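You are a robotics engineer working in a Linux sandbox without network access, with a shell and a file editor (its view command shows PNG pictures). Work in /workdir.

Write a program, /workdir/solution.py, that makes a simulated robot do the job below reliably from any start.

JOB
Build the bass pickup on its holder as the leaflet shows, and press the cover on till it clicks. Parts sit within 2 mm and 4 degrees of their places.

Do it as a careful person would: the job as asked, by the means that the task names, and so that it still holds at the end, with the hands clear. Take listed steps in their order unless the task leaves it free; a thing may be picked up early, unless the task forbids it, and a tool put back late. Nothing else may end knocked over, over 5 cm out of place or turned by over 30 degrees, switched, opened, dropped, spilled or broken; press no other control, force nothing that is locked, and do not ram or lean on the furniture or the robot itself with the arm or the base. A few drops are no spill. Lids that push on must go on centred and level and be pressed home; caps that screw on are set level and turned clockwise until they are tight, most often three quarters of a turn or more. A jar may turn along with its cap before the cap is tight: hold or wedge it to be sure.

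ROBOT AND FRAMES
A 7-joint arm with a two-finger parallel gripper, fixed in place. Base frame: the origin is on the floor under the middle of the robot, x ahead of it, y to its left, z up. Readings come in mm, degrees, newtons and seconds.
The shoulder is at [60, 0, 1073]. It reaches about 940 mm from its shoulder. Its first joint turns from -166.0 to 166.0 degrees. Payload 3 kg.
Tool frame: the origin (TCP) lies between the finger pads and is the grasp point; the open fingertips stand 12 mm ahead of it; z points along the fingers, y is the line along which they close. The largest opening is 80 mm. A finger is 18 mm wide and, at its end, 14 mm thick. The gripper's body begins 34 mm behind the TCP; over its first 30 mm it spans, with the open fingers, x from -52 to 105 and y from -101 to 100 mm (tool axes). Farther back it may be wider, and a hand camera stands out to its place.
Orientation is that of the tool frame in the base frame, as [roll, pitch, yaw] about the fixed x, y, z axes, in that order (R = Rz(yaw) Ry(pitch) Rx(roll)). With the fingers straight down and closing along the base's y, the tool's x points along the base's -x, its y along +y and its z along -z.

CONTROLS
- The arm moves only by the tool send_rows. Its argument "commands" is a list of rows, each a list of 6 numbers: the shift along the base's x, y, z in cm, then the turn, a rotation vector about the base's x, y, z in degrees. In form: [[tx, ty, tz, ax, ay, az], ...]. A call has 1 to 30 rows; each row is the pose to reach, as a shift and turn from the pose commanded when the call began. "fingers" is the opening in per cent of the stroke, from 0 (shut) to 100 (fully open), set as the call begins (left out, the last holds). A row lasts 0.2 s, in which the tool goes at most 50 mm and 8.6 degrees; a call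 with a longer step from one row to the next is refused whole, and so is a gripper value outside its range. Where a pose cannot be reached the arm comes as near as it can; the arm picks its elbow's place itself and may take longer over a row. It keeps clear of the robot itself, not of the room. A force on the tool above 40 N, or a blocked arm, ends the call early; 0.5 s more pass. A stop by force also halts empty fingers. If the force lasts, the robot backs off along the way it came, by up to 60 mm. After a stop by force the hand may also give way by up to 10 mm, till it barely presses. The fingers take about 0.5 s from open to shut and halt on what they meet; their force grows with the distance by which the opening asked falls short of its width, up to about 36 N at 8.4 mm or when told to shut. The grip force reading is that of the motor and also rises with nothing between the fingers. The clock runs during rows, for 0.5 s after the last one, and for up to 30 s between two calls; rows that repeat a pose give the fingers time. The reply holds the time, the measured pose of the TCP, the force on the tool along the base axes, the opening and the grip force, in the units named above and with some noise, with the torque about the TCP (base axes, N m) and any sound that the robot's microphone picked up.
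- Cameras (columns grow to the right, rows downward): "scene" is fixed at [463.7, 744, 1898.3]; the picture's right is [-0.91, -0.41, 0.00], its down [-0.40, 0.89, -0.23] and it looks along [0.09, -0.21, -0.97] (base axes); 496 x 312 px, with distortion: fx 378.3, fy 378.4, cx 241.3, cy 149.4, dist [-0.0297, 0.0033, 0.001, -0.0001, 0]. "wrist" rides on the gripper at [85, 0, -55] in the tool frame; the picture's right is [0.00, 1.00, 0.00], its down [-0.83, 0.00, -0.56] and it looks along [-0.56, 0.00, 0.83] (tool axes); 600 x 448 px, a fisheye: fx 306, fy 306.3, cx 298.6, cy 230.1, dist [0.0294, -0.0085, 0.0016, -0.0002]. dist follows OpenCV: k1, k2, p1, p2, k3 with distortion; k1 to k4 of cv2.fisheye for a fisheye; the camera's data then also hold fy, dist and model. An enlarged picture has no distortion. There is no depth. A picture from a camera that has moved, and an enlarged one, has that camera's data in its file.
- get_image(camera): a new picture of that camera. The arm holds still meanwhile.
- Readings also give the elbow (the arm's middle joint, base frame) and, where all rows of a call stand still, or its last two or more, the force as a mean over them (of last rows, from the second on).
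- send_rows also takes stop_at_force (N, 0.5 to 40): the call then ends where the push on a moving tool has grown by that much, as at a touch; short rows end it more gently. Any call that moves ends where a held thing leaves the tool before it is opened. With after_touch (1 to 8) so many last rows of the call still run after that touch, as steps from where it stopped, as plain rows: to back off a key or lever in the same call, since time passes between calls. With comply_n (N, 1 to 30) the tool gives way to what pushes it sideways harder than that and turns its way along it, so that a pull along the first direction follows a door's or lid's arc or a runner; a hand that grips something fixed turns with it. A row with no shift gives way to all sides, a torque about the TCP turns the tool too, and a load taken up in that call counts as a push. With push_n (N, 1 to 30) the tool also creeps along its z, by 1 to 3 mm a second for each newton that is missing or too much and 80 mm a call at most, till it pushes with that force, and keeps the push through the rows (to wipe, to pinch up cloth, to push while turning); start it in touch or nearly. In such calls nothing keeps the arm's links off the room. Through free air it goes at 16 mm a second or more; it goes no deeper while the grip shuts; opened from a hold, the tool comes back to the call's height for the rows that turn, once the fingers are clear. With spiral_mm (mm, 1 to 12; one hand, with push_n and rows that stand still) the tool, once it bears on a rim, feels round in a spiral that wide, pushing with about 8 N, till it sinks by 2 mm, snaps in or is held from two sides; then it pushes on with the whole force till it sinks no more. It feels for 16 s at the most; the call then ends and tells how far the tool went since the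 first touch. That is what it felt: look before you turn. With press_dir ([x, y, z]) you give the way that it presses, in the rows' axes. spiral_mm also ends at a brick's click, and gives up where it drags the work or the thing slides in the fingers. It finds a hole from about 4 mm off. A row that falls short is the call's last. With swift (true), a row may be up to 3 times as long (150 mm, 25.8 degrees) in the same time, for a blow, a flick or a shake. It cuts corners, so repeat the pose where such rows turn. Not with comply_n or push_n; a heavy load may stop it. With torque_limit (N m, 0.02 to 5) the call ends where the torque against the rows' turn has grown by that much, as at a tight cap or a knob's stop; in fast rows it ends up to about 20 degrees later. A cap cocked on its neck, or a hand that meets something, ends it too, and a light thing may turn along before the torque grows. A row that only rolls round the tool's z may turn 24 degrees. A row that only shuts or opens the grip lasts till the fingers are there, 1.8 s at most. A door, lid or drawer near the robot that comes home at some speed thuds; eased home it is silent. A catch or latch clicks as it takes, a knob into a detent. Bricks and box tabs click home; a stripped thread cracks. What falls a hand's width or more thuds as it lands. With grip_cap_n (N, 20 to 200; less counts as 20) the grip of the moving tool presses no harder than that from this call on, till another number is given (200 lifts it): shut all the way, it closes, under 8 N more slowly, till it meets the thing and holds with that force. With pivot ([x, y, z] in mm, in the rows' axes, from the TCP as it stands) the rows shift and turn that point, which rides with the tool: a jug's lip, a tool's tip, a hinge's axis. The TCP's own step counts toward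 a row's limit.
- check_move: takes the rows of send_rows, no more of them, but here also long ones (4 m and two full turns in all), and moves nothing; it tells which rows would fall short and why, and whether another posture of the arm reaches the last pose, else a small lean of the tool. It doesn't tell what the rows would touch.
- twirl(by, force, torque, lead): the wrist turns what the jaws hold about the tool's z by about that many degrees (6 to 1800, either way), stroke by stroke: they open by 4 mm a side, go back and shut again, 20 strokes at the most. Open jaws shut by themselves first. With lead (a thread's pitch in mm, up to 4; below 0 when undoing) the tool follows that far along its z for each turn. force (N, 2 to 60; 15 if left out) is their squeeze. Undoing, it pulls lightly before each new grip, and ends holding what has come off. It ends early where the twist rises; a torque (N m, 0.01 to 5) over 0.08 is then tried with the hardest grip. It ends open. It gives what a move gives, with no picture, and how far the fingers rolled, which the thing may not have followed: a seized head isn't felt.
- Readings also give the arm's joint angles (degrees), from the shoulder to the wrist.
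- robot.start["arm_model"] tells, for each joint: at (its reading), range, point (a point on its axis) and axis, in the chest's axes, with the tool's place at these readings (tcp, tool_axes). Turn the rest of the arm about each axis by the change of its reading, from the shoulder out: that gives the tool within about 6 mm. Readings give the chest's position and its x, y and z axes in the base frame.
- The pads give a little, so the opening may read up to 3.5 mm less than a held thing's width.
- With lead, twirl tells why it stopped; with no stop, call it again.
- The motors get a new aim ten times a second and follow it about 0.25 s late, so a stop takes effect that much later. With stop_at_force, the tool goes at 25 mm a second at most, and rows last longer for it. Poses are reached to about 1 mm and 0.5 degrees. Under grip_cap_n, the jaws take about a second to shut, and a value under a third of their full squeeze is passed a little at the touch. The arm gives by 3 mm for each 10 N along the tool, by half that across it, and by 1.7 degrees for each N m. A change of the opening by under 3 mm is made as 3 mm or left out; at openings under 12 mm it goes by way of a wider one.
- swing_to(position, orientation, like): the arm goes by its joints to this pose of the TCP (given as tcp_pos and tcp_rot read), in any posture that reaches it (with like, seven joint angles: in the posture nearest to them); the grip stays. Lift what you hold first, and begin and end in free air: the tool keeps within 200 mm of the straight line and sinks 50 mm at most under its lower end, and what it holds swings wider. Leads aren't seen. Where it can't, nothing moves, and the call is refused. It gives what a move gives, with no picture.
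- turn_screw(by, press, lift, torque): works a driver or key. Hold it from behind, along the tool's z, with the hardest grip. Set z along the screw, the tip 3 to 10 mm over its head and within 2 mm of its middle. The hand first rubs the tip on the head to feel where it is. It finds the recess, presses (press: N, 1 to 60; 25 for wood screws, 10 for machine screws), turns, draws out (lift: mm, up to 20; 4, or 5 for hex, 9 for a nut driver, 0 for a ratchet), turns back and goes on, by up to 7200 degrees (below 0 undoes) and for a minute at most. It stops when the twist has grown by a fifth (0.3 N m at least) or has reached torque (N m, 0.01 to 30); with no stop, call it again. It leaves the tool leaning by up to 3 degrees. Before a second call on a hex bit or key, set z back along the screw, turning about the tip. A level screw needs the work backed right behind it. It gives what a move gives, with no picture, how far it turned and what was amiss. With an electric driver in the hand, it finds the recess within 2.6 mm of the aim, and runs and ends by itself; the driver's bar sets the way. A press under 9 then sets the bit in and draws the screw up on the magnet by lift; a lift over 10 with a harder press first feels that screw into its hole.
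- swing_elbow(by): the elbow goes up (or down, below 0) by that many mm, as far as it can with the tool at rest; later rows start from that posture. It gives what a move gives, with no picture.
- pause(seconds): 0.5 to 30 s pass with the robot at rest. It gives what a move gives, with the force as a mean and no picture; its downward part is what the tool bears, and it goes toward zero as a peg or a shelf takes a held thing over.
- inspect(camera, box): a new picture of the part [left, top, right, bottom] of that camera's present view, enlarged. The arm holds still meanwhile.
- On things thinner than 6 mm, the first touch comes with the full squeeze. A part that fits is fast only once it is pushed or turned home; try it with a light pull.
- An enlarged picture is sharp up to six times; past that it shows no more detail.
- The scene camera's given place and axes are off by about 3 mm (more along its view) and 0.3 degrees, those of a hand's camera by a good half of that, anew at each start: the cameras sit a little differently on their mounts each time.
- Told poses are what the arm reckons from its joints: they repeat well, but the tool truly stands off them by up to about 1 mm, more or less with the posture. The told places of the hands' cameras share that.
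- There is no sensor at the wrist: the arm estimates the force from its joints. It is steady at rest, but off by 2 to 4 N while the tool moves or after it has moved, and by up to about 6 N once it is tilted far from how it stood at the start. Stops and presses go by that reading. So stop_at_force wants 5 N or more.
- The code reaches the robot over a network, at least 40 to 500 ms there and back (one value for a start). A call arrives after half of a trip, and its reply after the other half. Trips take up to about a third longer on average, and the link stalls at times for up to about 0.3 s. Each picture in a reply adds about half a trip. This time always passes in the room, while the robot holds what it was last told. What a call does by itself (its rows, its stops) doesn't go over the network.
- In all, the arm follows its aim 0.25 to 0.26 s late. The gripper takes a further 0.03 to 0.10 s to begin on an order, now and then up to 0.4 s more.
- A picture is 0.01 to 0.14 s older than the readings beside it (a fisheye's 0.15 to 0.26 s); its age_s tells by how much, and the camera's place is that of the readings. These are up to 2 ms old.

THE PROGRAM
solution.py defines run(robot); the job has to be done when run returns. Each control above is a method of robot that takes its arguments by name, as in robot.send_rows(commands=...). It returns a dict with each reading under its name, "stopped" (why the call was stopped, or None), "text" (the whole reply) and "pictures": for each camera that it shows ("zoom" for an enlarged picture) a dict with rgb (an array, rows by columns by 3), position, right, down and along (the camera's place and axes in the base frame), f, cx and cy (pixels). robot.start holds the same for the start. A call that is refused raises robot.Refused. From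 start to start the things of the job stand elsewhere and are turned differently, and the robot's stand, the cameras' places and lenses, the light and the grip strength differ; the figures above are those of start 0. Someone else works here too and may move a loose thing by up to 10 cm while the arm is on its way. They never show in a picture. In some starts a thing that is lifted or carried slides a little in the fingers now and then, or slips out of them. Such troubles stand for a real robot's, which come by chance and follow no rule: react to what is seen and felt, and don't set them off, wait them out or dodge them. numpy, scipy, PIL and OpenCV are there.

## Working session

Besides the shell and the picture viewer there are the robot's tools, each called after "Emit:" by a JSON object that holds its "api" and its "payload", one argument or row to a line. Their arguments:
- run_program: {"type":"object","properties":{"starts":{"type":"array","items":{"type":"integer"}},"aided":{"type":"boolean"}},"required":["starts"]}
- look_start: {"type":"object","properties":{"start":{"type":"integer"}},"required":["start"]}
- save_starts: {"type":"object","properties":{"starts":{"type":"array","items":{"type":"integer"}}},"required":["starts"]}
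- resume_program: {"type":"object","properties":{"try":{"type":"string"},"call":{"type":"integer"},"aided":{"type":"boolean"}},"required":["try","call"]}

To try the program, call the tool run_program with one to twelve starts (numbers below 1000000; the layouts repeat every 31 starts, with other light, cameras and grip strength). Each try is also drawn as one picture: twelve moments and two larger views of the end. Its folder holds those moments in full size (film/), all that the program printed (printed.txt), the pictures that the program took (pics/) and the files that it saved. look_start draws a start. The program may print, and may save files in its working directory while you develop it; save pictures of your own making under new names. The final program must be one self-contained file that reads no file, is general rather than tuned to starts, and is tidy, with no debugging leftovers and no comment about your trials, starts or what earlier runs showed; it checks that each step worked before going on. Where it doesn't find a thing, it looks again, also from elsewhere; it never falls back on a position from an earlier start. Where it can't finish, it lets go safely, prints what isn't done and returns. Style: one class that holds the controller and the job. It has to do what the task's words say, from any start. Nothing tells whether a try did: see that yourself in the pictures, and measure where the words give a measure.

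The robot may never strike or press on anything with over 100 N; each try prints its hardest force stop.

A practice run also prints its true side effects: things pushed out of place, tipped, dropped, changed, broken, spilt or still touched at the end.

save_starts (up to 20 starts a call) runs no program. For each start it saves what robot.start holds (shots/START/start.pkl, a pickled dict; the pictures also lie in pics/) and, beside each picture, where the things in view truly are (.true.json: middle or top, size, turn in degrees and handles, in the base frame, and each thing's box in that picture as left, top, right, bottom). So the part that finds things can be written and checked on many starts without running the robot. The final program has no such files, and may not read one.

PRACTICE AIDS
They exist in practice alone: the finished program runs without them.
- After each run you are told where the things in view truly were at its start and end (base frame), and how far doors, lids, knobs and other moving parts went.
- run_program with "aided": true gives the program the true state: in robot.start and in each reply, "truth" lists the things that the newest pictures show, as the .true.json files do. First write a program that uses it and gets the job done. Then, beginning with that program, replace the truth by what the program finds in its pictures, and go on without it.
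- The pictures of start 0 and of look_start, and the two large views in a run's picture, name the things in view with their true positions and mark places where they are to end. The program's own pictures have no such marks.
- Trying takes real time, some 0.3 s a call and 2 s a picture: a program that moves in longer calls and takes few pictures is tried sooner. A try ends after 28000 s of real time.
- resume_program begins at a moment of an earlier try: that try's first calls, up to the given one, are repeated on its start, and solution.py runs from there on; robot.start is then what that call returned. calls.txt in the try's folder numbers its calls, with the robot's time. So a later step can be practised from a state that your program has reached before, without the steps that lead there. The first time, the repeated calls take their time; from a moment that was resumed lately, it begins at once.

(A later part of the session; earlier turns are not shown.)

```bash
cd /workdir; sed -n 1,380p src/f_job.py
```

```text
# ---------------------------------------------------------------- the job

HOVER = 55
SEEN, GLIMPSED = 0.33, 0.25
PATIENCE, MOST_STEPS = 24, 90
VIEWPOINTS = [(0, 0), (-110, 0), (110, 0), (0, 90), (0, -90)]
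PULLS = [pose(turn=UP * angle)[:3, 0] * length for angle in range(0, 360, 24) for length in (30, 60, 90)]


class PickupBuilder:
    """Drives the arm and builds the pickup.

    InterruptedError stands for a mishap that another try can mend, RuntimeError for one that ends the job.
    """

    def __init__(self, robot):
        self.robot, self.arm = robot, arm_model(robot.start)
        self.held = self.bare = self.mishap = None
        self.shaken = False
        self.note(robot.start)
        self.aim = self.tool
        self.lens = robot.start["pictures"]["wrist"]
        self.camera = inv(self.tool) @ camera_pose(self.lens)
        self.fixtures, self.built, self.loose = [], [], []
        self.decoys, self.refused, self.balked = [], [], []
        self.viewpoints, self.fallen = cycle(VIEWPOINTS), set()

    # -------------------------------------------------------- moving

    def note(self, reply, aim=None, touching=False):
        """Takes in the readings after a call, and checks that the arm arrived and still holds its part."""
        self.tool = pose(reply["tcp_pos"], Rotation.from_euler("xyz", reply["tcp_rot"], True).as_rotvec(True))
        self.joints, self.opening, self.reply = np.array(reply["joint angles"]), reply["grip_width"], reply
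        if aim is not None:
            self.aim = self.tool if reply["stopped"] else aim
        if "leant on" in reply["text"]:
            self.mishap = "the arm brushed against something"
        if self.held and (self.opening < self.held.pick.way.least or "left the tool" in (reply["stopped"] or "")):
            self.fallen.add(self.held.shape.name)
            self.held, self.shaken = None, True
            raise InterruptedError("the part slipped out of the fingers")
        if aim is not None and reply["stopped"] and not touching:
            self.shaken = True
            raise InterruptedError(f"the arm was stopped: {reply['stopped']}")

    def send(self, steps, opening=None, **options):
        """Runs rows, given in mm and degrees from the present aim."""
        steps = np.array(steps, float)
        if opening is not None:
            options["fingers"] = float(np.clip(opening / 0.8, 0, 100))
        try:
            reply = self.robot.send_rows(commands=(steps / (10, 10, 10, 1, 1, 1)).tolist(), **options)
        except self.robot.Refused as refusal:
            raise InterruptedError(f"a move was refused: {refusal}") from refusal
        self.note(reply, nudged(self.aim, steps[-1]), "stop_at_force" in options)

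    def move(self, goal, pace=16, rest=0, **options):
        step = step_between(self.aim, goal)
        count = int(np.clip(np.ceil(max(norm(step[:3]) / pace, norm(step[3:]) / 6)), 1, 30 - rest))
        self.send(np.outer(np.minimum(np.arange(1, count + rest + 1) / count, 1), step), **options)

    def feel(self, goal, force=7, pace=2):
        """Moves slowly till the tool meets something. Returns how far over the goal it ended."""
        self.move(goal, pace, stop_at_force=force)
        return self.tool[2, 3] - goal[2, 3]

    def line_up(self, goal):
        """Brings the held part's ends over those of the goal pose.

        Small steps are lost to the joints' friction, so each correction starts with a lift.
        """
        ends = np.outer(SIDES, AHEAD * self.held.shape.size[0])
        self.move(goal @ inv(self.held.in_hand), rest=3)
        for _ in range(6):
            miss = apply(goal, ends) - apply(self.tool @ self.held.in_hand, ends)
            if norm(miss[:, :2], axis=1).max() < 0.3:
                break
            step = 0.6 * step_between(self.tool, goal @ inv(self.held.in_hand)) * (1, 1, 0, 1, 1, 1)
            self.send([step + (0, 0, 3, 0, 0, 0)] + [step] * 4)

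    def set_fingers(self, opening):
        if abs(opening - self.opening) > 1:
            self.send(np.zeros((2, 6)), opening)

    def try_swing(self, posture, T):
        """Whether the arm went by its joints to the posture. The elbow swivels less than asked, so it asks for more."""
        turn = Rotation.from_matrix(T[:3, :3]).as_euler("xyz", degrees=True)
        like = follow(self.arm, [posture * (1, 1, 1.055, 1, 1, 1, 1)], [T], keep_swivel=True)[0][0]
        like = like if abs(like - posture).max() < 12 else posture
        try:
            reply = self.robot.swing_to(position=T[:3, 3].tolist(), orientation=turn.tolist(), like=like.tolist())
        except self.robot.Refused:
            self.refused.append(posture)
            return False
        self.note(reply, T)
        return True

    def things(self, but=None):
        return [other for other in self.fixtures + self.built + self.loose if other is not but]

    def arm_room(self, postures):
        return arm_gap(self.arm, postures, self.things())

    def bodies_at(self, T):
        carried = [thing(self.held.shape, T @ self.held.in_hand)] if self.held else []
        return hand(T, self.opening) + carried

    def route(self, goal):
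        """Postures by which the arm swings to the goal posture without touching anything."""
        ends, others = np.array([self.joints, goal]), self.things()
        shifts = [(0, 25), (0, 60), (0, 120), (60, 120), (0, 220), (120, 220), (200, 350)]
        between = np.repeat(np.linspace(*ends, 5), len(shifts), 0)
        lifted = [pose(unit((self.arm.points[0] - T[:3, 3]) * (1, 1, 0)) * back + UP * rise) @ T
                  for T, (back, rise) in zip(tool_poses(self.arm, between), cycle(shifts))]
        vias, reached = follow(self.arm, between, lifted, keep_swivel=True)
        nodes = np.vstack([ends, vias[reached]])
        arm_rooms = self.arm_room(ends) - 2
        hand_rooms = np.array([room_for(self.bodies_at(T), others) - 1 for T in tool_poses(self.arm, ends)])

        def is_clear(a, b):
            """Room may be as scarce as at the route's ends only near them."""
            postures = np.linspace(nodes[a], nodes[b], int(abs(nodes[a] - nodes[b]) @ (4, 4, 2, 3, 2, 2, 1) / 10) + 3)
            away = np.maximum(abs(postures[:, None] - ends).sum(2) - 15, 0)
            arm_needs, hand_needs = (arm_rooms + 0.2 * away).min(1), (hand_rooms + 0.1 * away).min(1)
            return (self.arm_room(postures) > np.minimum(arm_needs, 14)).all() and all(
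                room_for(self.bodies_at(T), others) > min(need, 8)
                for T, need in zip(tool_poses(self.arm, postures), hand_needs))

        queue, done = [(0, [0])], set()
        while queue:
            cost, path = heappop(queue)
            if path[-1] in done or len(path) > 1 and not is_clear(*path[-2:]):
                continue
            if path[-1] == 1:
                return nodes[path[1:]]
            done.add(path[-1])
            for k, node in enumerate(nodes):
                left = norm(node - nodes[path[-1]]) + norm(node - goal) - norm(nodes[path[-1]] - goal)
                heappush(queue, (cost + left + 15, path + [k]))
        self.refused.append(goal)
        raise InterruptedError("there is no clear way for the arm")

    def travel(self, posture, T):
        """Swings to the posture in short stretches, since a long swing may stray from the checked way."""
        stops = [self.joints]
        for via in self.route(posture):
            stops += list(np.linspace(stops[-1], via, int(abs(via - stops[-1]).max() / 45) + 2)[1:])
        for stop in stops[1:-1]:
            self.try_swing(stop, tool_poses(self.arm, stop)[0])
        if not self.try_swing(posture, T):
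            if abs(posture - self.joints).max() > 20:
                raise InterruptedError("the arm cannot take the planned posture")
            self.move(T, rest=1)

    def travel_beside(self, posture, T):
        """Swings to one side of the tool pose, from where the hand does not hide what lies below."""
        goals = [T @ pose(LEFT * 28 * side) for side in (*SIDES, 0)]
        postures, reached = follow(self.arm, [posture] * 3, goals, keep_swivel=True)
        rooms = np.minimum(self.arm_room(postures), 30)
        rooms += [30 * (room_for(self.bodies_at(goal), self.things()) > 5) for goal in goals]
        best = np.where(reached, rooms - (0, 0, 12), -np.inf).argmax() if reached.any() else 2
        self.travel(postures[best], goals[best])

    def reach(self, goals, rise, least):
        """For each tool pose, the best posture for coming down on it from rise above, and its cost."""
        goals, swivels = np.repeat(goals, len(SWIVELS), 0), np.tile(SWIVELS, len(goals))
        above, usable = postures_for(self.arm, raised(goals, rise), swivels)
        room = self.arm_room(above)
        usable &= room > least
        if rise and usable.any():
            below, reached = follow(self.arm, above[usable], goals[usable])
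            room[usable] = np.minimum(room[usable], self.arm_room(below)) - 1e3 * ~reached
        costs = 25 / np.clip(room + 6, 1, 50) + 0.004 * abs(swivels) + 0.002 * abs(above - self.joints).sum(1)
        costs += sum(2 * (abs(above - posture)[:, :4].max(1) < 15) for posture in self.refused)
        costs = np.where(usable & (room > least), costs, np.inf).reshape(-1, len(SWIVELS))
        return above.reshape(len(costs), -1, 7)[np.arange(len(costs)), costs.argmin(1)], costs.min(1)

    def reachable(self, options, rise, least=3):
        """The options whose tool pose the arm can take, each with its posture, the cheapest first."""
        goals = np.array([option.tool for option in options])
        postures, costs = self.reach(goals, rise, least) if options else ([], [])
        for option, posture, cost in zip(options, postures, costs):
            option.posture, option.cost = posture, option.cost + cost
        return sorted((option for option in options if option.cost < np.inf), key=lambda option: option.cost)

    # -------------------------------------------------------- seeing

    def zoom(self, box):
        self.note(self.robot.pause(seconds=0.5))
        picture = self.robot.inspect(camera="wrist", box=[int(v) for v in box])["pictures"]["zoom"]
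        return make_view(picture["rgb"], self.tool @ self.camera, picture["f"], (picture["cx"], picture["cy"]),
                         hand(self.tool, self.opening)[:2] + self.fixtures[2:])

    def look(self, points, margin=6):
        """An enlarged wrist picture that holds the points."""
        local = apply(inv(self.tool @ self.camera), points)
        angles = np.arctan2(norm(local[:, :2], axis=1), local[:, 2])[:, None]
        radii = self.lens["f"] * angles * (1 + self.lens["dist"][0] * angles ** 2)
        pixels = (self.lens["cx"], self.lens["cy"]) + radii * unit(local[:, :2])
        size = np.array(self.lens["rgb"].shape[1::-1])
        low, high = np.clip([pixels.min(0), pixels.max(0)], 0, size)
        half = np.clip((high - low).max() / 2 + margin, 50, 170)
        centre = np.clip((low + high) / 2, half, size - half)
        return self.zoom([*(centre - half), *(centre + half)])

    def look_at(self, *things, margin=12):
        return self.look(np.vstack([points_of(one) for one in things]), margin)

    def calibrate(self):
        """Finds how the wrist camera truly sits, from where it sees the open finger pads."""
        pads, views = pads_shape(self.opening), []
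        for side in SIDES:
            views.append(self.look(apply(self.tool, np.array([[0, side * (self.opening / 2 + 4), 3]]))))
            views[-1].covers = []
        ray = unit(self.camera[:3, 3])
        starts = [self.tool @ pose(np.cross(ray, LEFT) * a + LEFT * b + ray * c)
                  for a, b, c in product((-2, 0, 2), (-2.5, 0, 2.5), (-2, 2))]
        T, score = max((fit(pads, T, views, (3, 2, 1.5, 1, 0.6), (3, 3, 3, 0.2, 0.2, 0.2), expected=self.tool)
                        for T in starts), key=lambda result: result[1])
        if score > 0.45:
            self.camera = inv(T) @ self.tool @ self.camera
        return score > 0.45

    def outlooks(self, eye, headings):
        """Tool poses that put the camera at eye or nearer to the robot, with the fingers out of its view down."""
        inward = unit((self.arm.points[0] - eye) * (1, 1, 0))
        for retreat, rise in ((0, 0), (50, 0), (100, 30), (150, 80), (220, 150)):
            tools = [pose(eye + inward * retreat + UP * rise, UP * angle) @ DOWN @ pose(turn=LEFT * 20)
                     @ pose(-self.camera[:3, 3]) for angle in headings]
            yield from self.reachable([Record(tool=T, cost=0) for T in tools
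                                       if room_for(self.bodies_at(T), self.things()) > 10], 0)

    def overlook(self, eye, headings):
        if (outlook := next(self.outlooks(eye, headings), None)) is None:
            raise InterruptedError("the camera cannot be brought over the bench")
        self.travel(outlook.posture, outlook.tool)

    def share_seen(self, T, part):
        """How much of the part's outline the camera would see with the open hand at T."""
        view = Record(rgb=self.lens["rgb"], T=T @ self.camera, f=self.lens["f"], covers=hand(T, 80)[:2],
                      centre=np.array([self.lens["cx"], self.lens["cy"]]))
        places, _, facing = outline(part.shape, part.T, view, self.things(but=part))
        return len(places) / facing

    def stereo_pairs(self, part, pick):
        """Pairs of (posture, tool pose) side by side over the part, first over the grasp if there is one."""
        outlooks = chain([Record(tool=raised(pick.tool, HOVER), posture=pick.posture)] if pick else [],
                         self.outlooks(middle(part.shape, part.T) + UP * 170, range(0, 360, 20)))
        for outlook in outlooks:
            tools = [outlook.tool @ pose(LEFT * 26 * side) for side in SIDES]
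            postures, reached = follow(self.arm, [outlook.posture] * 2, tools, keep_swivel=True)
            rooms = [room_for(hand(T, 80), self.things()) for T in tools]
            if reached.all() and min(*self.arm_room(postures), *rooms) > 7:
                yield list(zip(postures, tools))

    def behold(self, part, pick=None):
        """Takes two views of the part, from the first pair of places that shows it well, else from the best."""
        pair = max(islice(self.stereo_pairs(part, pick), 20), default=None,
                   key=lambda pair: min(0.6, *(self.share_seen(T, part) for _, T in pair)))
        if pair is None:
            raise InterruptedError(f"the camera cannot be brought over the {part.shape.name}")
        self.set_fingers(80)
        views = []
        for posture, T in pair:
            self.travel(posture, T)
            views.append(self.look_at(part, margin=35))
        return views

    def find_fixtures(self):
        picture = self.robot.start["pictures"]["scene"]
        scene = make_view(picture["rgb"], camera_pose(picture), picture["f"], (picture["cx"], picture["cy"]))
        eye, along = scene.T[:3, 3], scene.T[:3, 2]
        centre = eye + along * (BENCH - eye[2]) / along[2]
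        self.move(raised(self.aim, max(0, BENCH + 410 - self.aim[2, 3])), pace=40, opening=80)
        calibrated = False
        for shift in ((0, 0), (-150, 0), (0, 150), (0, -150), (150, 0)):
            self.overlook(centre + (*shift, 490), range(0, 360, 15))
            calibrated = calibrated or self.calibrate()
            view = self.zoom((110, 0, 490, 330))
            bird = bird_view([view], pose((*view.T[:2, 3], BENCH)), 450, 450, 1.4)
            found = [propose(form, pose(), bird, 2.5, range(0, 360, 3), 1)[0] for form in (HOLDER, BOARD)]
            holder, board = (thing(form, fit(form, T, [view], (6, 4, 3, 2), (8, 8, 0.5, 0.1, 0.1, 3))[0])
                             for form, (T, _) in zip((HOLDER, BOARD), found))
            shifts = np.array([pose((x, y, 0)) @ LEAN for x in range(-168, 169, 8) for y in range(100, 240, 5)])
            poses = np.concatenate([holder.T @ pose(turn=UP * (side + turn)) @ shifts
                                    for side in (0, 180) for turn in range(-10, 11, 2)])
            scores = match(LEAFLET, poses, view, 3) + match(LEAFLET, poses, scene, 2)
            if calibrated and found[0][1] > 0.38 and found[1][1] > 0.3 and scores.max() > 0.45:
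                self.fixtures = [holder, board, thing(LEAFLET, fit_leaflet(poses[scores.argmax()], view)[0])]
                return
        raise RuntimeError("the holder, the parts board and the leaflet were not all found")

    def work_area(self):
        """A frame on the bench amid the parts, with its x along the bench, away from the parts board."""
        holder, board = self.fixtures[0].T, self.fixtures[1].T
        turn = heading(holder[:3, 0]) + 180 * (apply(inv(holder), board[:3, 3])[0] > 0)
        return pose((*holder[:2, 3], BENCH), UP * turn) @ pose(AHEAD * 30)

    def survey(self):
        """Finds the loose parts and the bare bench anew, from the next viewpoint."""
        area = self.work_area()
        headings = [heading(area[:3, 0]) + side * 90 + k for side in SIDES for k in (-15, 0, 15)]
        self.set_fingers(80)
        self.overlook(apply(area, np.r_[next(self.viewpoints), 450]), headings)
        views = [self.look(apply(area, np.array([(x + s * half, t * 150, 0) for s in SIDES for t in SIDES])), 0)
                 for x, half in ((0, 330), (-190, 120), (0, 120), (190, 120))]
        bird = bird_view(views, area, 330, 180, 0.5)
        for fixture in self.fixtures[bool(self.built):2]:
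            fixture.T = fit(fixture.shape, fixture.T, [bird], (4, 2, 1.2), (4, 4, 0.3, 0.1, 0.1, 2))[0]
        self.follow_leaflet(views[0])
        self.loose = find_parts(bird, self.fixtures, self.built, self.decoys, self.fallen)
        self.bare = Record(view=bird, mask=bare_bench(bird, self.loose))

    def follow_leaflet(self, view):
        """Keeps track of the leaflet, which stands loose."""
        leaflet, view = self.fixtures[2], Record(**{**vars(view), "covers": view.covers[:2]})
        poses = np.array([nudged(leaflet.T, (x, y, 0, 0, 0, turn))
                          for x, y, turn in product(range(-60, 61, 6), range(-60, 61, 6), range(-16, 17, 2))])
        starts = leaflet.T, poses[match(LEAFLET, poses, view, 3).argmax()]
        T, score = max((fit_leaflet(T, view) for T in starts), key=lambda result: result[1])
        leaflet.T = T if score > 0.3 else leaflet.T

    def is_bare(self, body, wide=False):
        """Whether the last survey saw plain bench under the body and round it."""
        points = points_of(body) * (1, 1, 0) + UP * BENCH
        pixels = project(self.bare.view, points[None])
        return inside(self.bare.view, pixels, 30).all() and sample(self.bare.mask, pixels).min() > 12.5 + 60 * wide

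    def locate(self, part, views, rough=False):
        """Fits a resting part to the views, and checks that it is there."""
        result = fit_resting(part, views, self.things(but=part), rough)
        sunk = lowest(thing(part.shape, result.T)) < BENCH - 4
        if sunk or result.score < (KINDS[part.shape.name].sure if rough else SEEN):
            self.decoys.append(part)
            self.loose = [other for other in self.loose if other is not part]
            raise InterruptedError(f"the {part.shape.name} is not where it was")
        part.T, part.eye = result.T, views[-1].T[:3, 3]

    def check_hold(self, view=None):
        """Notes how the part lies in the fingers. If it has swung there, or is not made out, it is to be taken anew.

        Only a part that hangs by one end is free to swing.
        """
        part, pick = self.held, self.held.pick
        if pick.way.hangs:
            return
        held = fit_held(part, self.tool, view or self.look_at(self.bodies_at(self.tool)[-1]))
        if held.score > GLIMPSED:
            part.in_hand = inv(self.tool) @ held.T
        if norm(step_between(pick.grasp, inv(part.in_hand))[3:]) > 12 or pick.firm and held.score <= GLIMPSED:
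            pick.grasp, pick.firm, self.shaken = inv(part.in_hand), False, True
            raise InterruptedError(f"the {part.shape.name} has slid in the fingers")

    def sight(self, base, seat, earlier=()):
        """Looks at the held part and its seat, and fits both the part and its base. Returns the view."""
        view = self.look_at(self.bodies_at(self.tool)[-1], thing(self.held.shape, base.T @ seat), margin=25)
        self.check_hold(view)
        view.covers.append(self.bodies_at(self.tool)[-1])
        above = [other for other in self.built if other.T[2, 3] > base.T[2, 3] - 1 and other is not base]
        below = best_fit(base.shape, [base.T], [*earlier, view], (1.5, 1.5, 1, 0.3, 0.3, 1), above)
        if below.score > SEEN:
            base.T = below.T
        if below.score < GLIMPSED and not earlier:
            self.held.pick.firm, self.shaken = False, True
            raise InterruptedError(f"the {base.shape.name} is not where it was")
        return view

    # -------------------------------------------------------- planning

    def base_of(self, part):
        return next(other for other in self.fixtures + self.built if other.shape is KINDS[part.shape.name].base)

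    def seats(self, part):
        """The free places for the part, both ways round."""
        places = [self.base_of(part).T @ pose(seat) for seat in KINDS[part.shape.name].seats]
        taken = [other.T for other in self.built if other.shape is part.shape]
        return [T @ turn for T in places for turn in spins(180)
                if all(norm((T - other)[:2, 3]) > 9 for other in taken)]

    def picks(self, part, others, firm):
```

```bash
cd /workdir; sed -n 380,720p src/f_job.py
```

```text
    def picks(self, part, others, firm):
        """The grasps that the hand and the arm can take, the best first."""
        kind, options = KINDS[part.shape.name], []
        lying = spun(part.T, self.fixtures[0].T[:3, 0]) if part.shape is POLE else part.T
        for turn, way in product(kind.alike, kind.grips):
            T = lying @ turn
            frame = T @ way.frame
            if tilt(frame) > 45 + 10 * way.hangs or part.shape is POLE and abs(frame[2, 1]) > 0.15:
                continue
            for (k, squeeze), offset, pitch in product(enumerate(squeezes(part.shape, T, way)), way.offsets, PITCHES):
                grasp = grasp_pose(way, offset, pitch)
                tool = T @ squeeze @ grasp
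                flaws = k + 2 * sum(old.way is way and norm((old.tool - tool)[:3, 3]) < 10 for old in self.balked)
                cost = 0.03 * (abs(offset) + abs(pitch - kind.pitch)) + 0.02 * tilt(frame) + 1.5 * flaws
                options.append(Record(T=T, squeeze=squeeze, grasp=grasp, way=way, tool=tool,
                                      firm=way.firm and not flaws, cost=cost, opening=None))
        options = self.reachable([pick for pick in options if pick.firm >= firm], HOVER - 15)
        queue = [(pick.cost, k) for k, pick in enumerate(options)]
        while queue:
            pick = options[(k := heappop(queue)[1])]
            if pick.opening:
                yield pick
                continue
            for stroke in (10, 5):
                room = room_for(hand(raised(pick.tool, 2.5), pick.way.width + stroke, stroke), others)
                if room > (2 if stroke == 10 else 0.5):
                    pick.opening = pick.way.width + stroke
                    pick.cost += 3 / min(room, 3) - stroke / 10
                    heappush(queue, (pick.cost, k))
                    break

    def placings(self, part, pick, targets, rise):
        """The targets (pose, cost) at which the grasp can let go of the part, the best first."""
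        others = self.things(but=part)
        places = self.reachable([Record(T=T, tool=T @ pick.grasp, cost=cost) for T, cost in targets], rise)
        for place in places:
            place.room = room_for(hand(raised(place.tool, 2), pick.way.width + 6, 6), others)
            if place.room > 0.5:
                place.cost += 2 / min(place.room, 2) + 0.002 * abs(place.posture - pick.posture).sum()
                yield place

    def best_seat(self, part, pick):
        kind = KINDS[part.shape.name]
        targets = [(raised(T, kind.drop), 0) for T in self.seats(part) if pick.firm]
        return min(self.placings(part, pick, targets, kind.entry + 20 - kind.drop),
                   key=lambda place: place.cost, default=None)

    def best_spot(self, part, pick):
        """A free spot on the bench to set the part down on, from where it can be taken well."""
        setting = setting_down(part.shape, pick)
        area, others, targets = self.work_area() @ pose(UP * -BENCH), self.things(but=part), []
        for x, y, turn in product(range(-100, 181, 28), range(-100, 101, 25), range(0, 360, 40)):
            spot = area @ pose((x, y, 0), UP * turn)
            body = thing(part.shape, spot @ setting.rests)
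            if self.is_bare(body, wide=pick.way.hangs) and (room := gap(body, others, 30)) > 8:
                targets.append((spot @ setting.T, 0.005 * self.range_of(spot) - 0.1 * room))
        places = (place for place in self.placings(part, pick, targets, HOVER - 15) if place.room > 2)
        for place in islice(places, 40):
            place.rests = place.T @ inv(setting.T) @ setting.rests
            if self.grasp_cost(part, place.rests) < 4 + 3 * pick.way.hangs:
                return place
        return None

    def range_of(self, T):
        return norm(T[:2, 3] - self.arm.points[0, :2])

    def grasp_cost(self, part, T):
        """How hard it would be to grasp the part at T: firmly if it is upright, else so as to right it."""
        upright = is_upright(part.shape, T)
        picks = self.picks(thing(part.shape, T), self.things(but=part), firm=upright)
        return next((pick.cost for pick in picks if upright or setting_down(part.shape, pick).cost < 100), 12)

    def plan_seating(self, part):
        """A grasp with which the part can be taken and seated, or None."""
        plans = []
        for pick in islice(self.picks(part, self.things(but=part), firm=True), 60):
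            if place := self.best_seat(part, pick):
                plans.append((pick.cost + place.cost, len(plans), pick))
            if len(plans) == 4:
                break
        return min(plans)[2] if plans else None

    def plan_moving(self, part):
        """A grasp with which the part can be set down upright on a free spot, or None."""
        picks = sorted(islice(self.picks(part, self.things(but=part), firm=False), 100),
                       key=lambda pick: pick.cost + 0.1 * setting_down(part.shape, pick).cost)
        return next((pick for pick in picks[:3] + picks[3::12] if self.best_spot(part, pick)), None)

    def plan(self, part):
        return part.shape is ORDER[len(self.built)] and self.plan_seating(part) or self.plan_moving(part)

    def hooks(self, part):
        """Ways to set the corner of one open finger on the part's top, in a hole if it has one; the best first."""
        points, options = points_of(part), []
        top = pose((*middle(part.shape, part.T)[:2], BENCH + np.ptp(points[:, 2])))
        for x, turn, pitch, roll in product(KINDS[part.shape.name].catches, range(0, 360, 8),
                                            (15, 35, 45, 52, 59, 66), (20, -20, 8, -8)):
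            tool = top @ pose(part.T[:3, 0] * (x, x, 0), UP * turn) @ hook_pose(pitch, roll)
            options.append(Record(tool=tool, cost=0.02 * (pitch + abs(x)) + 8 / abs(roll)))
        return (hook for hook in self.reachable(options, 12, least=-2)
                if room_for(hand(hook.tool, 80), self.things(but=part)) > 2)

    def plan_drag(self, part):
        """A hook and a pull that bring the part within the hand's reach, or nearer to it."""
        hooks, others, drags = list(islice(self.hooks(part), 40)), self.things(but=part), []
        least = min(6, gap(thing(part.shape, raised(part.T, 2)), others) - 1)
        for pull in PULLS if hooks else ():
            path = [thing(part.shape, pose(pull * share + UP * 2) @ part.T) for share in np.linspace(0.1, 1, 10)]
            slides = self.is_bare(path[-1]) and all(gap(body, others) > least for body in path)
            if slides and (hook := self.hook_for(pull, hooks, others)):
                cost = 0.3 * hook.cost + 0.02 * self.range_of(path[-1].T) - 0.05 * gap(path[-1], others, 30)
                pick = next(self.picks(thing(part.shape, pose(pull) @ part.T), others, firm=False), None)
                drags.append(Record(hook=hook, pull=pull, cost=cost + (pick.cost if pick else 12)))
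        return min(drags, key=lambda drag: drag.cost, default=None)

    def hook_for(self, pull, hooks, others):
        """The first of the hooks from which arm and hand can make the pull, or None."""
        paths = np.array([[pose(pull * share) @ hook.tool for share in np.linspace(0, 1, 6)] for hook in hooks])
        starts = np.repeat([hook.posture for hook in hooks], 6, 0)
        postures, reached = follow(self.arm, starts, np.concatenate(paths))
        rooms = np.where(reached, self.arm_room(postures), -np.inf).reshape(-1, 6)
        clear = rooms.min(1) > np.minimum(rooms[:, 0] - 1, 4)
        return next((hook for hook, path, usable in zip(hooks, paths, clear)
                     if usable and all(room_for(hand(T, 80), others) > 2 for T in path)), None)

    def blocker_of(self, part):
        """The loose part that lies on this one or keeps the fingers from it, or None."""
        neighbours = [other for other in self.loose if other is not part]
        if pick := next(self.picks(part, self.fixtures + self.built, firm=False), None):
            bodies = hand(pick.tool, pick.opening, 10)
            return min((other for other in neighbours if gap(other, bodies) < 3),
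                       key=lambda other: gap(other, bodies), default=None)
        return None

    # -------------------------------------------------------- handling

    def examine(self, part):
        """Looks at the part from close by. Returns the last view and a grasp, or None for the grasp."""
        views = self.behold(part, self.plan(part))
        self.locate(part, views, rough=True)
        return views[-1], self.plan(part)

    def take(self, part, pick, view):
        """Grips the part, lifts it and checks how it is held."""
        part.T, part.pick = pick.T, pick
        self.travel(pick.posture, raised(pick.tool, HOVER - 15))
        self.move(raised(pick.tool, 24), rest=3, opening=pick.opening)
        self.feel(raised(pick.tool, 2), pace=3)
        close_view = self.look_at(part)
        self.locate(part, [view, close_view])
        if is_gone(part, close_view, self.things(but=part)):
            raise InterruptedError(f"the {part.shape.name} has been moved")
        if self.feel(part.T @ pick.squeeze @ pick.grasp) > 2.5:
            self.balked.append(pick)
            raise InterruptedError(f"something keeps the fingers from the {part.shape.name}")
        self.send(np.zeros((1, 6)), opening=0)
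        if not pick.way.least < self.opening < pick.way.width + 1.5:
            self.set_fingers(pick.opening)
            self.decoys.append(part)
            raise InterruptedError(f"the fingers missed the {part.shape.name}")
        offset = step_between(inv(pick.grasp), inv(self.tool) @ part.T @ pick.squeeze)
        part.in_hand = nudged(inv(pick.grasp), offset * (1, 0, 1, 0, 1, 0))
        self.held, self.loose = part, [other for other in self.loose if other is not part]
        self.move(raised(self.aim, 8), pace=4)
        self.move(raised(self.aim, HOVER - 8))
        self.check_hold()

    def let_go(self):
        """Opens the fingers a little, lifts them clear and opens them wide."""
        part, self.held = self.held, None
        part.T = self.tool @ part.in_hand
        self.set_fingers(part.pick.way.width + 6)
        self.move(raised(self.aim, 24), pace=8)
        self.move(raised(self.aim, 16), opening=80, rest=1)

    def put_down(self):
        """Sets the held part down on a free spot of the bench."""
        part = self.held
        if (place := self.best_spot(part, part.pick)) is None:
            raise RuntimeError(f"there is no free spot for the {part.shape.name}")
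        self.travel(place.posture, raised(place.tool, HOVER - 15))
        self.check_hold()
        goal = place.T @ inv(part.in_hand)
        self.move(raised(goal, 10))
        self.feel(raised(goal, -1), force=6)
        self.let_go()
        part.T = place.rests
        self.loose.append(part)

    def drag(self, hook, pull):
        """Draws a part over the bench with one finger, and looks where it has come to lie."""
        self.travel(hook.posture, raised(hook.tool, 12))
        self.feel(raised(hook.tool, -5), force=6, pace=1)
        self.move(raised(self.aim, -1), rest=1)
        self.feel(pose(pull) @ self.aim, force=18, pace=4)
        self.move(raised(self.aim, 25), pace=6)
        self.viewpoints = cycle(VIEWPOINTS)
        self.survey()

    def seat(self, place):
        """Carries the held part to its seat, sets it in and checks that it sits there."""
        part, kind, base = self.held, KINDS[self.held.shape.name], self.base_of(self.held)
        seat = inv(base.T) @ raised(place.T, -kind.drop)
        self.travel_beside(place.posture, raised(place.tool, kind.entry + 20 - kind.drop))
        side_view = self.sight(base, seat)
        self.move(raised(base.T @ seat, kind.entry + 16) @ inv(part.in_hand))
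        for shift in ((0, 0), (0, 0), (0.9, 0), (-0.9, 0), (0, 0.8), (0, -0.8)):
            self.move(raised(base.T @ seat, kind.entry + 4) @ inv(part.in_hand), pace=8)
            self.sight(base, seat, [side_view])
            self.line_up(raised(base.T @ seat @ pose((*shift, 0)), kind.entry + 1.5))
            if self.feel(raised(self.aim, kind.drop - kind.entry - 2.5), force=8, pace=1.5) < 2.6 + kind.proud:
                break
            self.move(raised(self.aim, kind.entry / 2), pace=4)
        else:
            part.pick.firm, self.shaken = False, True
            raise InterruptedError(f"the {part.shape.name} does not go into its seat")
        if part.shape is MAGNET:  # fingertips that scrape the baseplate as they open can flick it out
            self.move(raised(self.aim, 2.5), rest=2)
        self.let_go()
        part.T = base.T @ seat
        (self.built if self.sits(part, [self.look_at(part, margin=25)]) else self.loose).append(part)

    def sits(self, part, views):
        """Whether the views show the part in the seat where it is supposed to be. Notes where it is."""
        kind, seat = KINDS[part.shape.name], part.T
        result = fit_resting(part, views, [other for other in self.built if other is not part])
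        ends = np.outer(SIDES, AHEAD * part.shape.size[0]) + UP * part.shape.size[2] / 2
        miss = apply(result.T, ends) - apply(seat, ends)
        good = norm(miss[:, :2], axis=1).max() < 2 and miss[:, 2].max() < 1.8 + kind.proud and tilt(result.T) < 5
        if result.score > SEEN and not (good and part.shape is POLE):
            part.T = levelled(result.T) if good else result.T
        return good and result.score > SEEN

    def review(self):
        """After a knock, counts the uppermost parts as loose again, till one is seen to sit in its place."""
        while self.shaken and self.built and not self.sits(self.built[-1], self.behold(self.built[-1])):
            self.loose.append(self.built.pop())
        self.shaken = False

    def press_cover(self):
        """Presses on the cover's long edges, beside the pole pieces, harder each time. Returns whether it clicked."""
        back = raised(self.built[-1].T, COVER.size[2])
        touches = self.reachable([Record(tool=back @ turn @ tip_pose(pitch), cost=0.02 * pitch)
                                  for turn, pitch in product(spins(180), (0, 10, 20, 30))], 20)
        if not touches:
            raise RuntimeError("the fingers cannot reach the cover")
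        touch = touches[0]
        self.set_fingers(13)
        self.travel(touch.posture, raised(touch.tool, 20))
        for force in (32, 35, 38):
            self.move(raised(touch.tool, 4))
            self.feel(raised(touch.tool, -20), force, pace=1)
            if re.search("heard:.*(snap|click)", self.reply["text"]):
                return True
        self.move(raised(touch.tool, 25), pace=8)
        self.loose.append(self.built.pop())
        print("Trying again: the cover did not click.")
        return False

    def advance(self):
        """Seats the next part, or first makes that possible: by moving it, or what is in its way."""
        form = ORDER[len(self.built)]
        if not self.held:
            parts = [part for part in self.loose if part.shape is form]
            if not parts:
                raise InterruptedError(f"the {form.name} was not found")
            part = max(parts, key=lambda part: part.score)
            view, pick = self.examine(part)
            if not pick and (blocker := self.blocker_of(part)):
                part = blocker
                view, pick = self.examine(part)
            if not pick:
                if (drag := self.plan_drag(part)) is None:
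                    self.decoys.append(part)
                    raise InterruptedError(f"the {part.shape.name} cannot be reached")
                return self.drag(drag.hook, drag.pull)
            self.take(part, pick, view)
        place = self.held.shape is form and self.best_seat(self.held, self.held.pick)
        return self.seat(place) if place else self.put_down()

    def lift(self):
        self.move(raised(self.aim, max(0, BENCH + 95 - self.aim[2, 3])), pace=10)

    def recover(self):
        """Lifts the hand clear and, once it is empty, looks over the work anew."""
        self.lift()
        if not self.fixtures:
            self.find_fixtures()
        if not self.held:
            self.review()
            self.survey()
            self.mishap = None

    def withdraw(self):
        """Sets down whatever is still held, and takes the open hand clear."""
        with suppress(InterruptedError, RuntimeError):
            if self.held:
                self.put_down()
        with suppress(InterruptedError):
            if self.held:
                self.feel(raised(self.aim, BENCH - lowest(self.bodies_at(self.aim)[-1])), pace=5)
                self.let_go()
        with suppress(InterruptedError):
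            self.lift()
            self.set_fingers(80)

    def build(self):
        """Works on till the cover clicks, or till many steps in a row have brought nothing."""
        idle = 0
        for _ in range(MOST_STEPS):
            count = len(self.built)
            try:
                if self.mishap or self.bare is None:
                    self.recover()
                if len(self.built) < len(ORDER):
                    self.advance()
                elif self.press_cover():
                    return
            except InterruptedError as mishap:
                print(f"Trying again: {mishap}.")
                self.mishap = mishap
            idle += 1
            if len(self.built) > count:
                idle, self.viewpoints = 0, cycle(VIEWPOINTS)
            if idle == PATIENCE:
                break
        raise RuntimeError(self.mishap or "the next part does not go into its seat")

    def run(self):
        try:
            self.build()
            print("The pickup is built, and its cover has clicked home.")
        except RuntimeError as trouble:
            left = [f"seat the {form.name}" for form in ORDER[len(self.built):]] + ["press the cover home"]
            print(f"Giving up: {trouble}. Not done: {', '.join(left)}.")
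        self.withdraw()


def run(robot):
    PickupBuilder(robot).run()
```

```bash
cd /workdir/tmp; tail -40 ../runs/053_start268/log.txt | cut -c1-220; python show.py 053_start268 2 1.0 58 60
```

```text
640   swing [423.3 448.8 1036.6 h-69.2 t170.2] [ 81  14 -31 107   3  71 -62] off [-2.  2.] room [50. 50.]
642   swing [419.5 441.4 1071.1 h-104.6 t168.4] [ 97   8 -45 111  -6  67 -21] off [ 1. -1.] room [50. 50.]
643   swing [415.1 435.0 1088.9 h-137.5 t164.8] [114   3 -59 115 -15  64  19] off [-13.  13.] room [50. 50.]
645   swing [387.0 463.1 972.9 h-156.5 t164.4] [124  23 -69 124   8  44  30] off [ 2. -2.] room [50. 50.]
646   swing [417.2 442.9 956.0 h178.6 t148.0] [135  43 -78 133  31  25  41] off [-0.  0.] room [50. 50.]
650   feel left -0.4 F [-0.4  2.6  0.5]
651  fit#52 rest pole v[68, 69] 0.80 [433.4 442.4 905.0 h176.7 t90.0] d [ 0.1  0.  -0.1 -0.  -0.   0. ] E [0.1 0.3 0. ]
653   feel left -0.1 F [-0.1  2.  -0.3]
657  fit#53 held pole v[70] 0.93 [433.2 442.3 959.6 h76.7 t90.0] d [-0.3  0.1 -0.6  0.   0.   0. ] E [ 0.3 -0.5 -0.4]
657 TOOK pole piece w 8.2
657 !! put_down pole piece
666   swing [405.4 527.2 948.6 h-121.0 t147.3] [121  45 -65 111  10  46   0] off [ 1. -2.] room [50. 50.]
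668   swing [416.5 574.9 962.1 h-79.3 t136.2] [106  48 -50  88  -9  66 -41] off [ 2. -3.] room [50. 50.]
669   swing [437.4 593.3 957.8 h-40.0 t128.0] [ 96  53 -40  74 -19  77 -68] off [ 2. -4.] room [50. 50.]
670  fit#54 held pole v[71] 0.94 [444.6 587.8 940.4 h-39.9 t6.1] d [ 0.1 -0.1 -0.   0.  -0.  -0. ] E [-0.5 -0.2 -0.2]
674   feel left 0.8 F [0.  2.1 2.1]
678 -- advance 6
678 plan st21 pole piece ('[443.8 587.6 925.5 h-30.0 t152.0]', 'w', 9.5, 'p', 28, 0.8, 19.5)
684   swing [430.8 565.0 980.5 h-30.0 t152.0] [ 63  29   0  94 -32  63 -71] off [-1.  2.] room [50. 50.]
686   swing [456.7 610.1 980.5 h-30.0 t152.0] [ 63  39   0  77 -30  69 -74] off [-1.  2.] room [50. 50.]
687  fit#55 rest pole v[72, 73] 0.82 [444.6 587.8 900.6 h-40.0 t0.0] d [-1.   0.6  0.6 -0.   0.  -0.1] E [-0.2 -0.4  1.1]
687 plan st22 pole piece ('[443.1 588.2 926.1 h-15.0 t152.0]', 'w', 9.5, 'p', 28, 0.6, 19.5)
709   swing [443.1 588.2 966.1 h-15.0 t152.0] [ 62  30   0  94 -34  54 -83] off [-3.  4.] room [50. 50.]
712   feel left -0.4 F [ 0.9  1.3 -0.8]
714  fit#56 rest pole v[73, 74] 0.78 [444.4 587.8 900.0 h-15.2 t0.0] d [-0.2 -0.  -0.6 -0.  -0.  -0.3] E [-0.5 -0.4  0.5]
716   feel left -0.3 F [0.  1.  0.5]
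721  fit#57 held pole v[75] 0.56 [444.5 587.6 953.7 h-15.6 t0.9] d [-0.7  0.1 -1.4 -0.1 -0.9 -0. ] E [-0.8  0.5 -1.8]
721 TOOK pole piece w 8.2
724   swing [523.1 484.9 989.5 h0.2 t152.0] [  49   19    0  111  -36   37 -104] off [-2.  2.] room [50. 50.]
725  fit#58 held pole v[76] 0.58 [524.5 484.6 962.8 h-0.2 t1.1] d [ 0.2 -0.   0.6 -0.  -0.2 -0. ] E [-0.7  0.5 -0.7]
725  fit#59 _fit coil v[76] 0.63 [515.2 512.7 930.5 h-179.8 t0.0] d [ 0.1 -0.1  0.5 -0.  -0.  -0. ] E [ 0.2 -0.3  0.3]
730  fit#60 held pole v[77] 0.70 [509.2 512.5 954.1 h0.3 t51.1] d [-15.5   0.1   5.5  -0.1  51.1   0.2] E [-9.4  0.7  1.1]
730 !! Trying again: the pole piece has slid in the fingers.
733 -- advance 6
733 !! put_down pole piece
733 !! Giving up: there is no free spot for the pole piece. Not done: seat the pole piece, seat the cover, press the cover home.
733 !! put_down pole piece
733   stop [523.4 512.5 959. ] F [-1.1  1.6  1.7] w 8.2 row 10: the force on the tool changed by as much as was asked
738   feel left 35.1 F [-1.1  1.6  1.7]
742 !! built 6 real 2185s cpu 342s views 78
```

View /workdir/tmp/a.png

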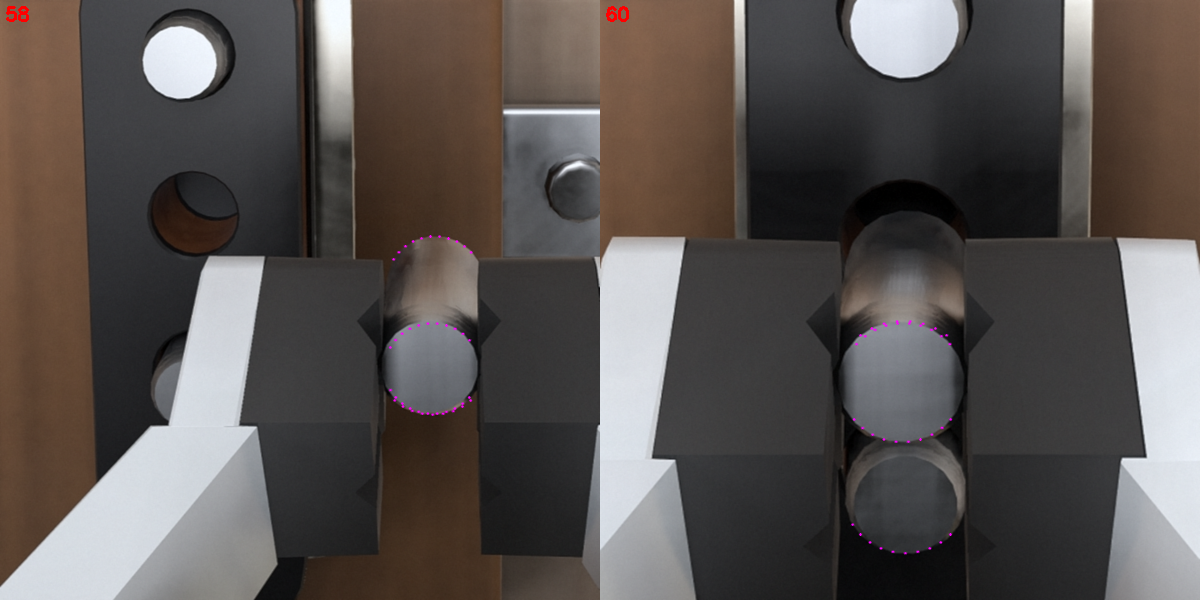

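```bash
cd /workdir/tmp; cat wrap.py | head -120; cat t29.py
```

```text
# dev wrapper: loads src/*.py, logs calls and views to log.txt / log.pkl
import sys,glob,pickle,time,os,traceback
def load_program():
    G={'__name__':'prog'}
    src=''.join(open(f).read() for f in sorted(glob.glob('/workdir/src/*.py')))
    open('program.py','w').write(src)
    exec(compile(src,'program.py','exec'),G); return G
def run(robot,hook=None):
    G=load_program(); np=G['np']; G['cv2'].setNumThreads(1); B=G['PickupBuilder']; np.set_printoptions(precision=1,suppress=True,linewidth=200)
    log=[]; views=[]; t0=time.time(); me=[]; out=open('log.txt','w'); depth=[0]; calls=[0]
    def P(T): return f"[{T[0,3]:.1f} {T[1,3]:.1f} {T[2,3]:.1f} h{G['heading'](T[:3,0]):.1f} t{G['tilt'](T):.1f}]"
    def say(*a): print(f"{me[0].reply['time_s']:.0f}" if me else '',*a,flush=True,file=out)
    def loud(*a): say('!!',*a); print(f"{me[0].reply['time_s']:.0f}" if me else '',*[str(x)[:110] for x in a])
    G['print']=loud
    def wrap(name,after=None,before=None):
        if not hasattr(B,name): return
        f=getattr(B,name)
        def g(self,*a,**k):
            me[:]=[self]
            if before: before(self,*a,**k)
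            r=f(self,*a,**k)
            if after: after(self,r,*a,**k)
            return r
        setattr(B,name,g)
    last=[None]; ins=robot.inspect
    def inspect(**k):
        r=ins(**k); last[0]=r.get('truth'); return r
    robot.inspect=inspect
    sw=robot.swing_to
    def swing_to(**k):
        try: return sw(**k)
        except robot.Refused as e:
            say('  REFUSED',np.array(k['position']),np.array(k['orientation']),'like',np.array(k['like']),'from',me[0].joints,str(e)[:260]); raise
    robot.swing_to=swing_to
    NAMES={'baseplate':'pickup baseplate','magnet':'bar magnet','coil':'wound coil','pole piece':'pole piece','cover':'pickup cover'}
    def err(form,T,k,R):
        c=[np.array(t['centre']) for t in views[k]['truth'] or [] if t['name']==NAMES.get(form.name) and 'centre' in t]
        if not c: return ''
        m=G['middle'](form,T); return 'E '+str(R@min((m-x for x in c),key=G['norm']))
    def zoomed(s,v,box):
        v.k=len(views); views.append(dict(truth=last[0],rgb=v.rgb,T=v.T,f=v.f,centre=v.centre,tool=s.tool,opening=s.opening,time=s.reply['time_s']))
    wrap('zoom',zoomed)
    def fitter(name,get):
        f=G[name]
        def g(*a,**k):
            c=time.process_time(); depth[0]+=1; r=f(*a,**k); depth[0]-=1
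            if depth[0]: return r
            form,start,vs,covers,extra=get(*a,**k); ks=[v.k for v in vs]
            log.append(dict(name=form.name,kind=name,views=ks,T=r.T,score=r.score,start=start,covers=[(c_.shape.name,c_.T) for c_ in list(covers)+vs[-1].covers[3:]],**extra))
            d=G['step_between'](start,r.T); R=me[0].tool[:3,:3]; x=G['unit'](np.cross(R[:,1],[0,0,-1])); R=np.array([x,np.cross([0,0,1],x),[0,0,1]])
            say(f' fit#{len(log)-1} {name[4:8]} {form.name[:4]} v{ks} {r.score:.2f} {P(r.T)} d',np.r_[R@d[:3],R@d[3:]],err(form,r.T,ks[-1],R)); return r
        G[name]=g
    fitter('best_fit',lambda form,starts,vs,spread,covers=(),*a,**k:(form,starts[0],vs,covers,{}))
    fitter('fit_resting',lambda part,vs,covers=(),rough=False:(part.shape,part.T,vs,covers,dict(rough=rough,eye=part.eye)))
    fitter('fit_held',lambda part,tool,v:(part.shape,tool@part.in_hand,[v],(),dict(in_hand=part.in_hand,tool=tool)))
    wrap('survey',lambda s,r,*a,**k: (say('survey v%d'%(len(views)-4),' '.join(f"{p.shape.name[:4]}{P(p.T)}{p.score:.2f}" for p in s.loose)),state(s,'survey')))
    wrap('find_fixtures',lambda s,r: say('fixtures',[P(p.T) for p in s.fixtures],s.camera[:3,3]))
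    def noted(s,reply,aim=None,touching=False):
        if aim is None: return
        calls[0]+=1
        for l in reply['text'].splitlines():
            if 'leant' in l: loud(l)
        extra=[l for l in reply['text'].splitlines() if any(w in l.lower() for w in ('heard',))]
        if reply['stopped'] or extra: say('  stop' if reply['stopped'] else '  snd',np.array(reply['tcp_pos']),'F',np.array(reply['force']),'w',reply['grip_width'],(reply['stopped'] or '')[11:].split(';')[0][:70],*extra)
    wrap('note',None,noted)
    wrap('try_swing',lambda s,r,q,T=None,*a,**k: say('  swing',P(s.aim),q.round().astype(int),'off',(s.joints-q).round()[[0,2]],'room',s.arm_room([q,s.joints]).round()))
    wrap('feel',lambda s,r,goal,*a,**k: say('  feel left %.1f'%r,'F',np.array(s.reply['force'])))
    def lined(s,r,goal): say('  lined',G['step_between'](goal,s.tool@s.held.in_hand).round(2).tolist(),'calls',calls[0]-lined.n)
    wrap('line_up',lined,lambda s,g: setattr(lined,'n',calls[0]))
    def pitch(T): return round(np.degrees(np.arctan2(T[2,0],-T[2,2])))
    states=[]
    def state(s,what):
        rec=lambda L:[(p.shape.name,p.T,getattr(p,'eye',None)) for p in L]
        states.append(dict(what=what,time=s.reply['time_s'],joints=s.joints,fixtures=rec(s.fixtures),built=rec(s.built),loose=rec(s.loose)))
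    wrap('plan',lambda s,r,part,*a,**k: (state(s,'plan'),say(f'plan st{len(states)-1}',part.shape.name,r and (P(r.tool),'w',r.way.width,'p',pitch(r.tool),round(float(r.cost),1),r.opening))))
    wrap('take',lambda s,r,part,pick,v: say('TOOK',part.shape.name,'w',s.opening))
    wrap('sits',lambda s,r,part,*a: say('SITS',part.shape.name,r) if r else loud('not seated',part.shape.name))
    wrap('put_down',None,lambda s: loud('put_down',s.held.shape.name))
    wrap('drag',None,lambda s,touch,pull: loud('drag',pull,'p',pitch(touch.tool),'r%.0f'%np.degrees(np.arcsin(touch.tool[2,1])),'room %.0f'%s.arm_room(touch.posture)[0]))
    def sent(s,r,steps,*a,**k):
        room=s.arm_room(s.joints)[0]
        if room<30 or G['norm'](G['step_between'](s.aim,s.tool)[:3])>3: say('   sent',np.array(steps[-1],float)[:3],'err',G['step_between'](s.aim,s.tool)[:3],'q',s.joints.round().astype(int),'room %.0f'%room,'F',np.array(s.reply['force']))
    wrap('send',sent)
    wrap('advance',None,lambda s: say('-- advance',len(s.built)))
    if hook: hook(G,B,wrap,say,P)
    try: G['run'](robot)
    except Exception: traceback.print_exc(file=out); print(traceback.format_exc()[-300:])
    finally:
        pickle.dump(dict(log=log,views=views,states=states,start={k:v for k,v in robot.start.items()}),open('log.pkl','wb'))
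        loud(f'built {len(me[0].built)} real {time.time()-t0:.0f}s cpu {time.process_time():.0f}s views {len(views)}')
from show import *
import collections
NM={'baseplate':'pickup baseplate','magnet':'bar magnet','coil':'wound coil','pole piece':'pole piece','cover':'pickup cover'}
R=collections.defaultdict(list)
for r in sorted(sum([glob.glob(f'/workdir/runs/{p}_*') for p in ('033','034','035','036','037','045','048')],[])):
    if not os.path.exists(r+'/log.pkl'): continue
    run=os.path.basename(r); d,view=loadrun(run)
    for i,f in enumerate(d['log']):
        if f['kind']=='fit_held':
            form=FORM[f['name']]
            C=[np.array(t_['centre']) for t_ in d['views'][f['views'][-1]]['truth'] or [] if t_['name']==NM[form.name] and 'centre' in t_]
            e=min([middle(form,f['T'])-x for x in C],key=norm,default=np.full(3,np.nan))
            s=step_between(f['start'],f['T'])
            R[form.name].append((round(f['score'],2),run,i,round(norm(s[:3]),1),round(norm(s[3:]),1),e.round(1).tolist()))
for n,L in R.items():
    L.sort(); print(n,len(L),'pcts',np.percentile([l[0] for l in L],[1,5,25,50]).round(2),'below SEEN',sum(l[0]<0.33 for l in L))
    for l in L[:7]: print('  low',*l)
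    for l in sorted(L,key=lambda l:-l[4])[:4]: print('  turn',*l)
    for l in sorted(L,key=lambda l:-np.nan_to_num(norm(l[5])))[:4]: print('  err',*l)
```

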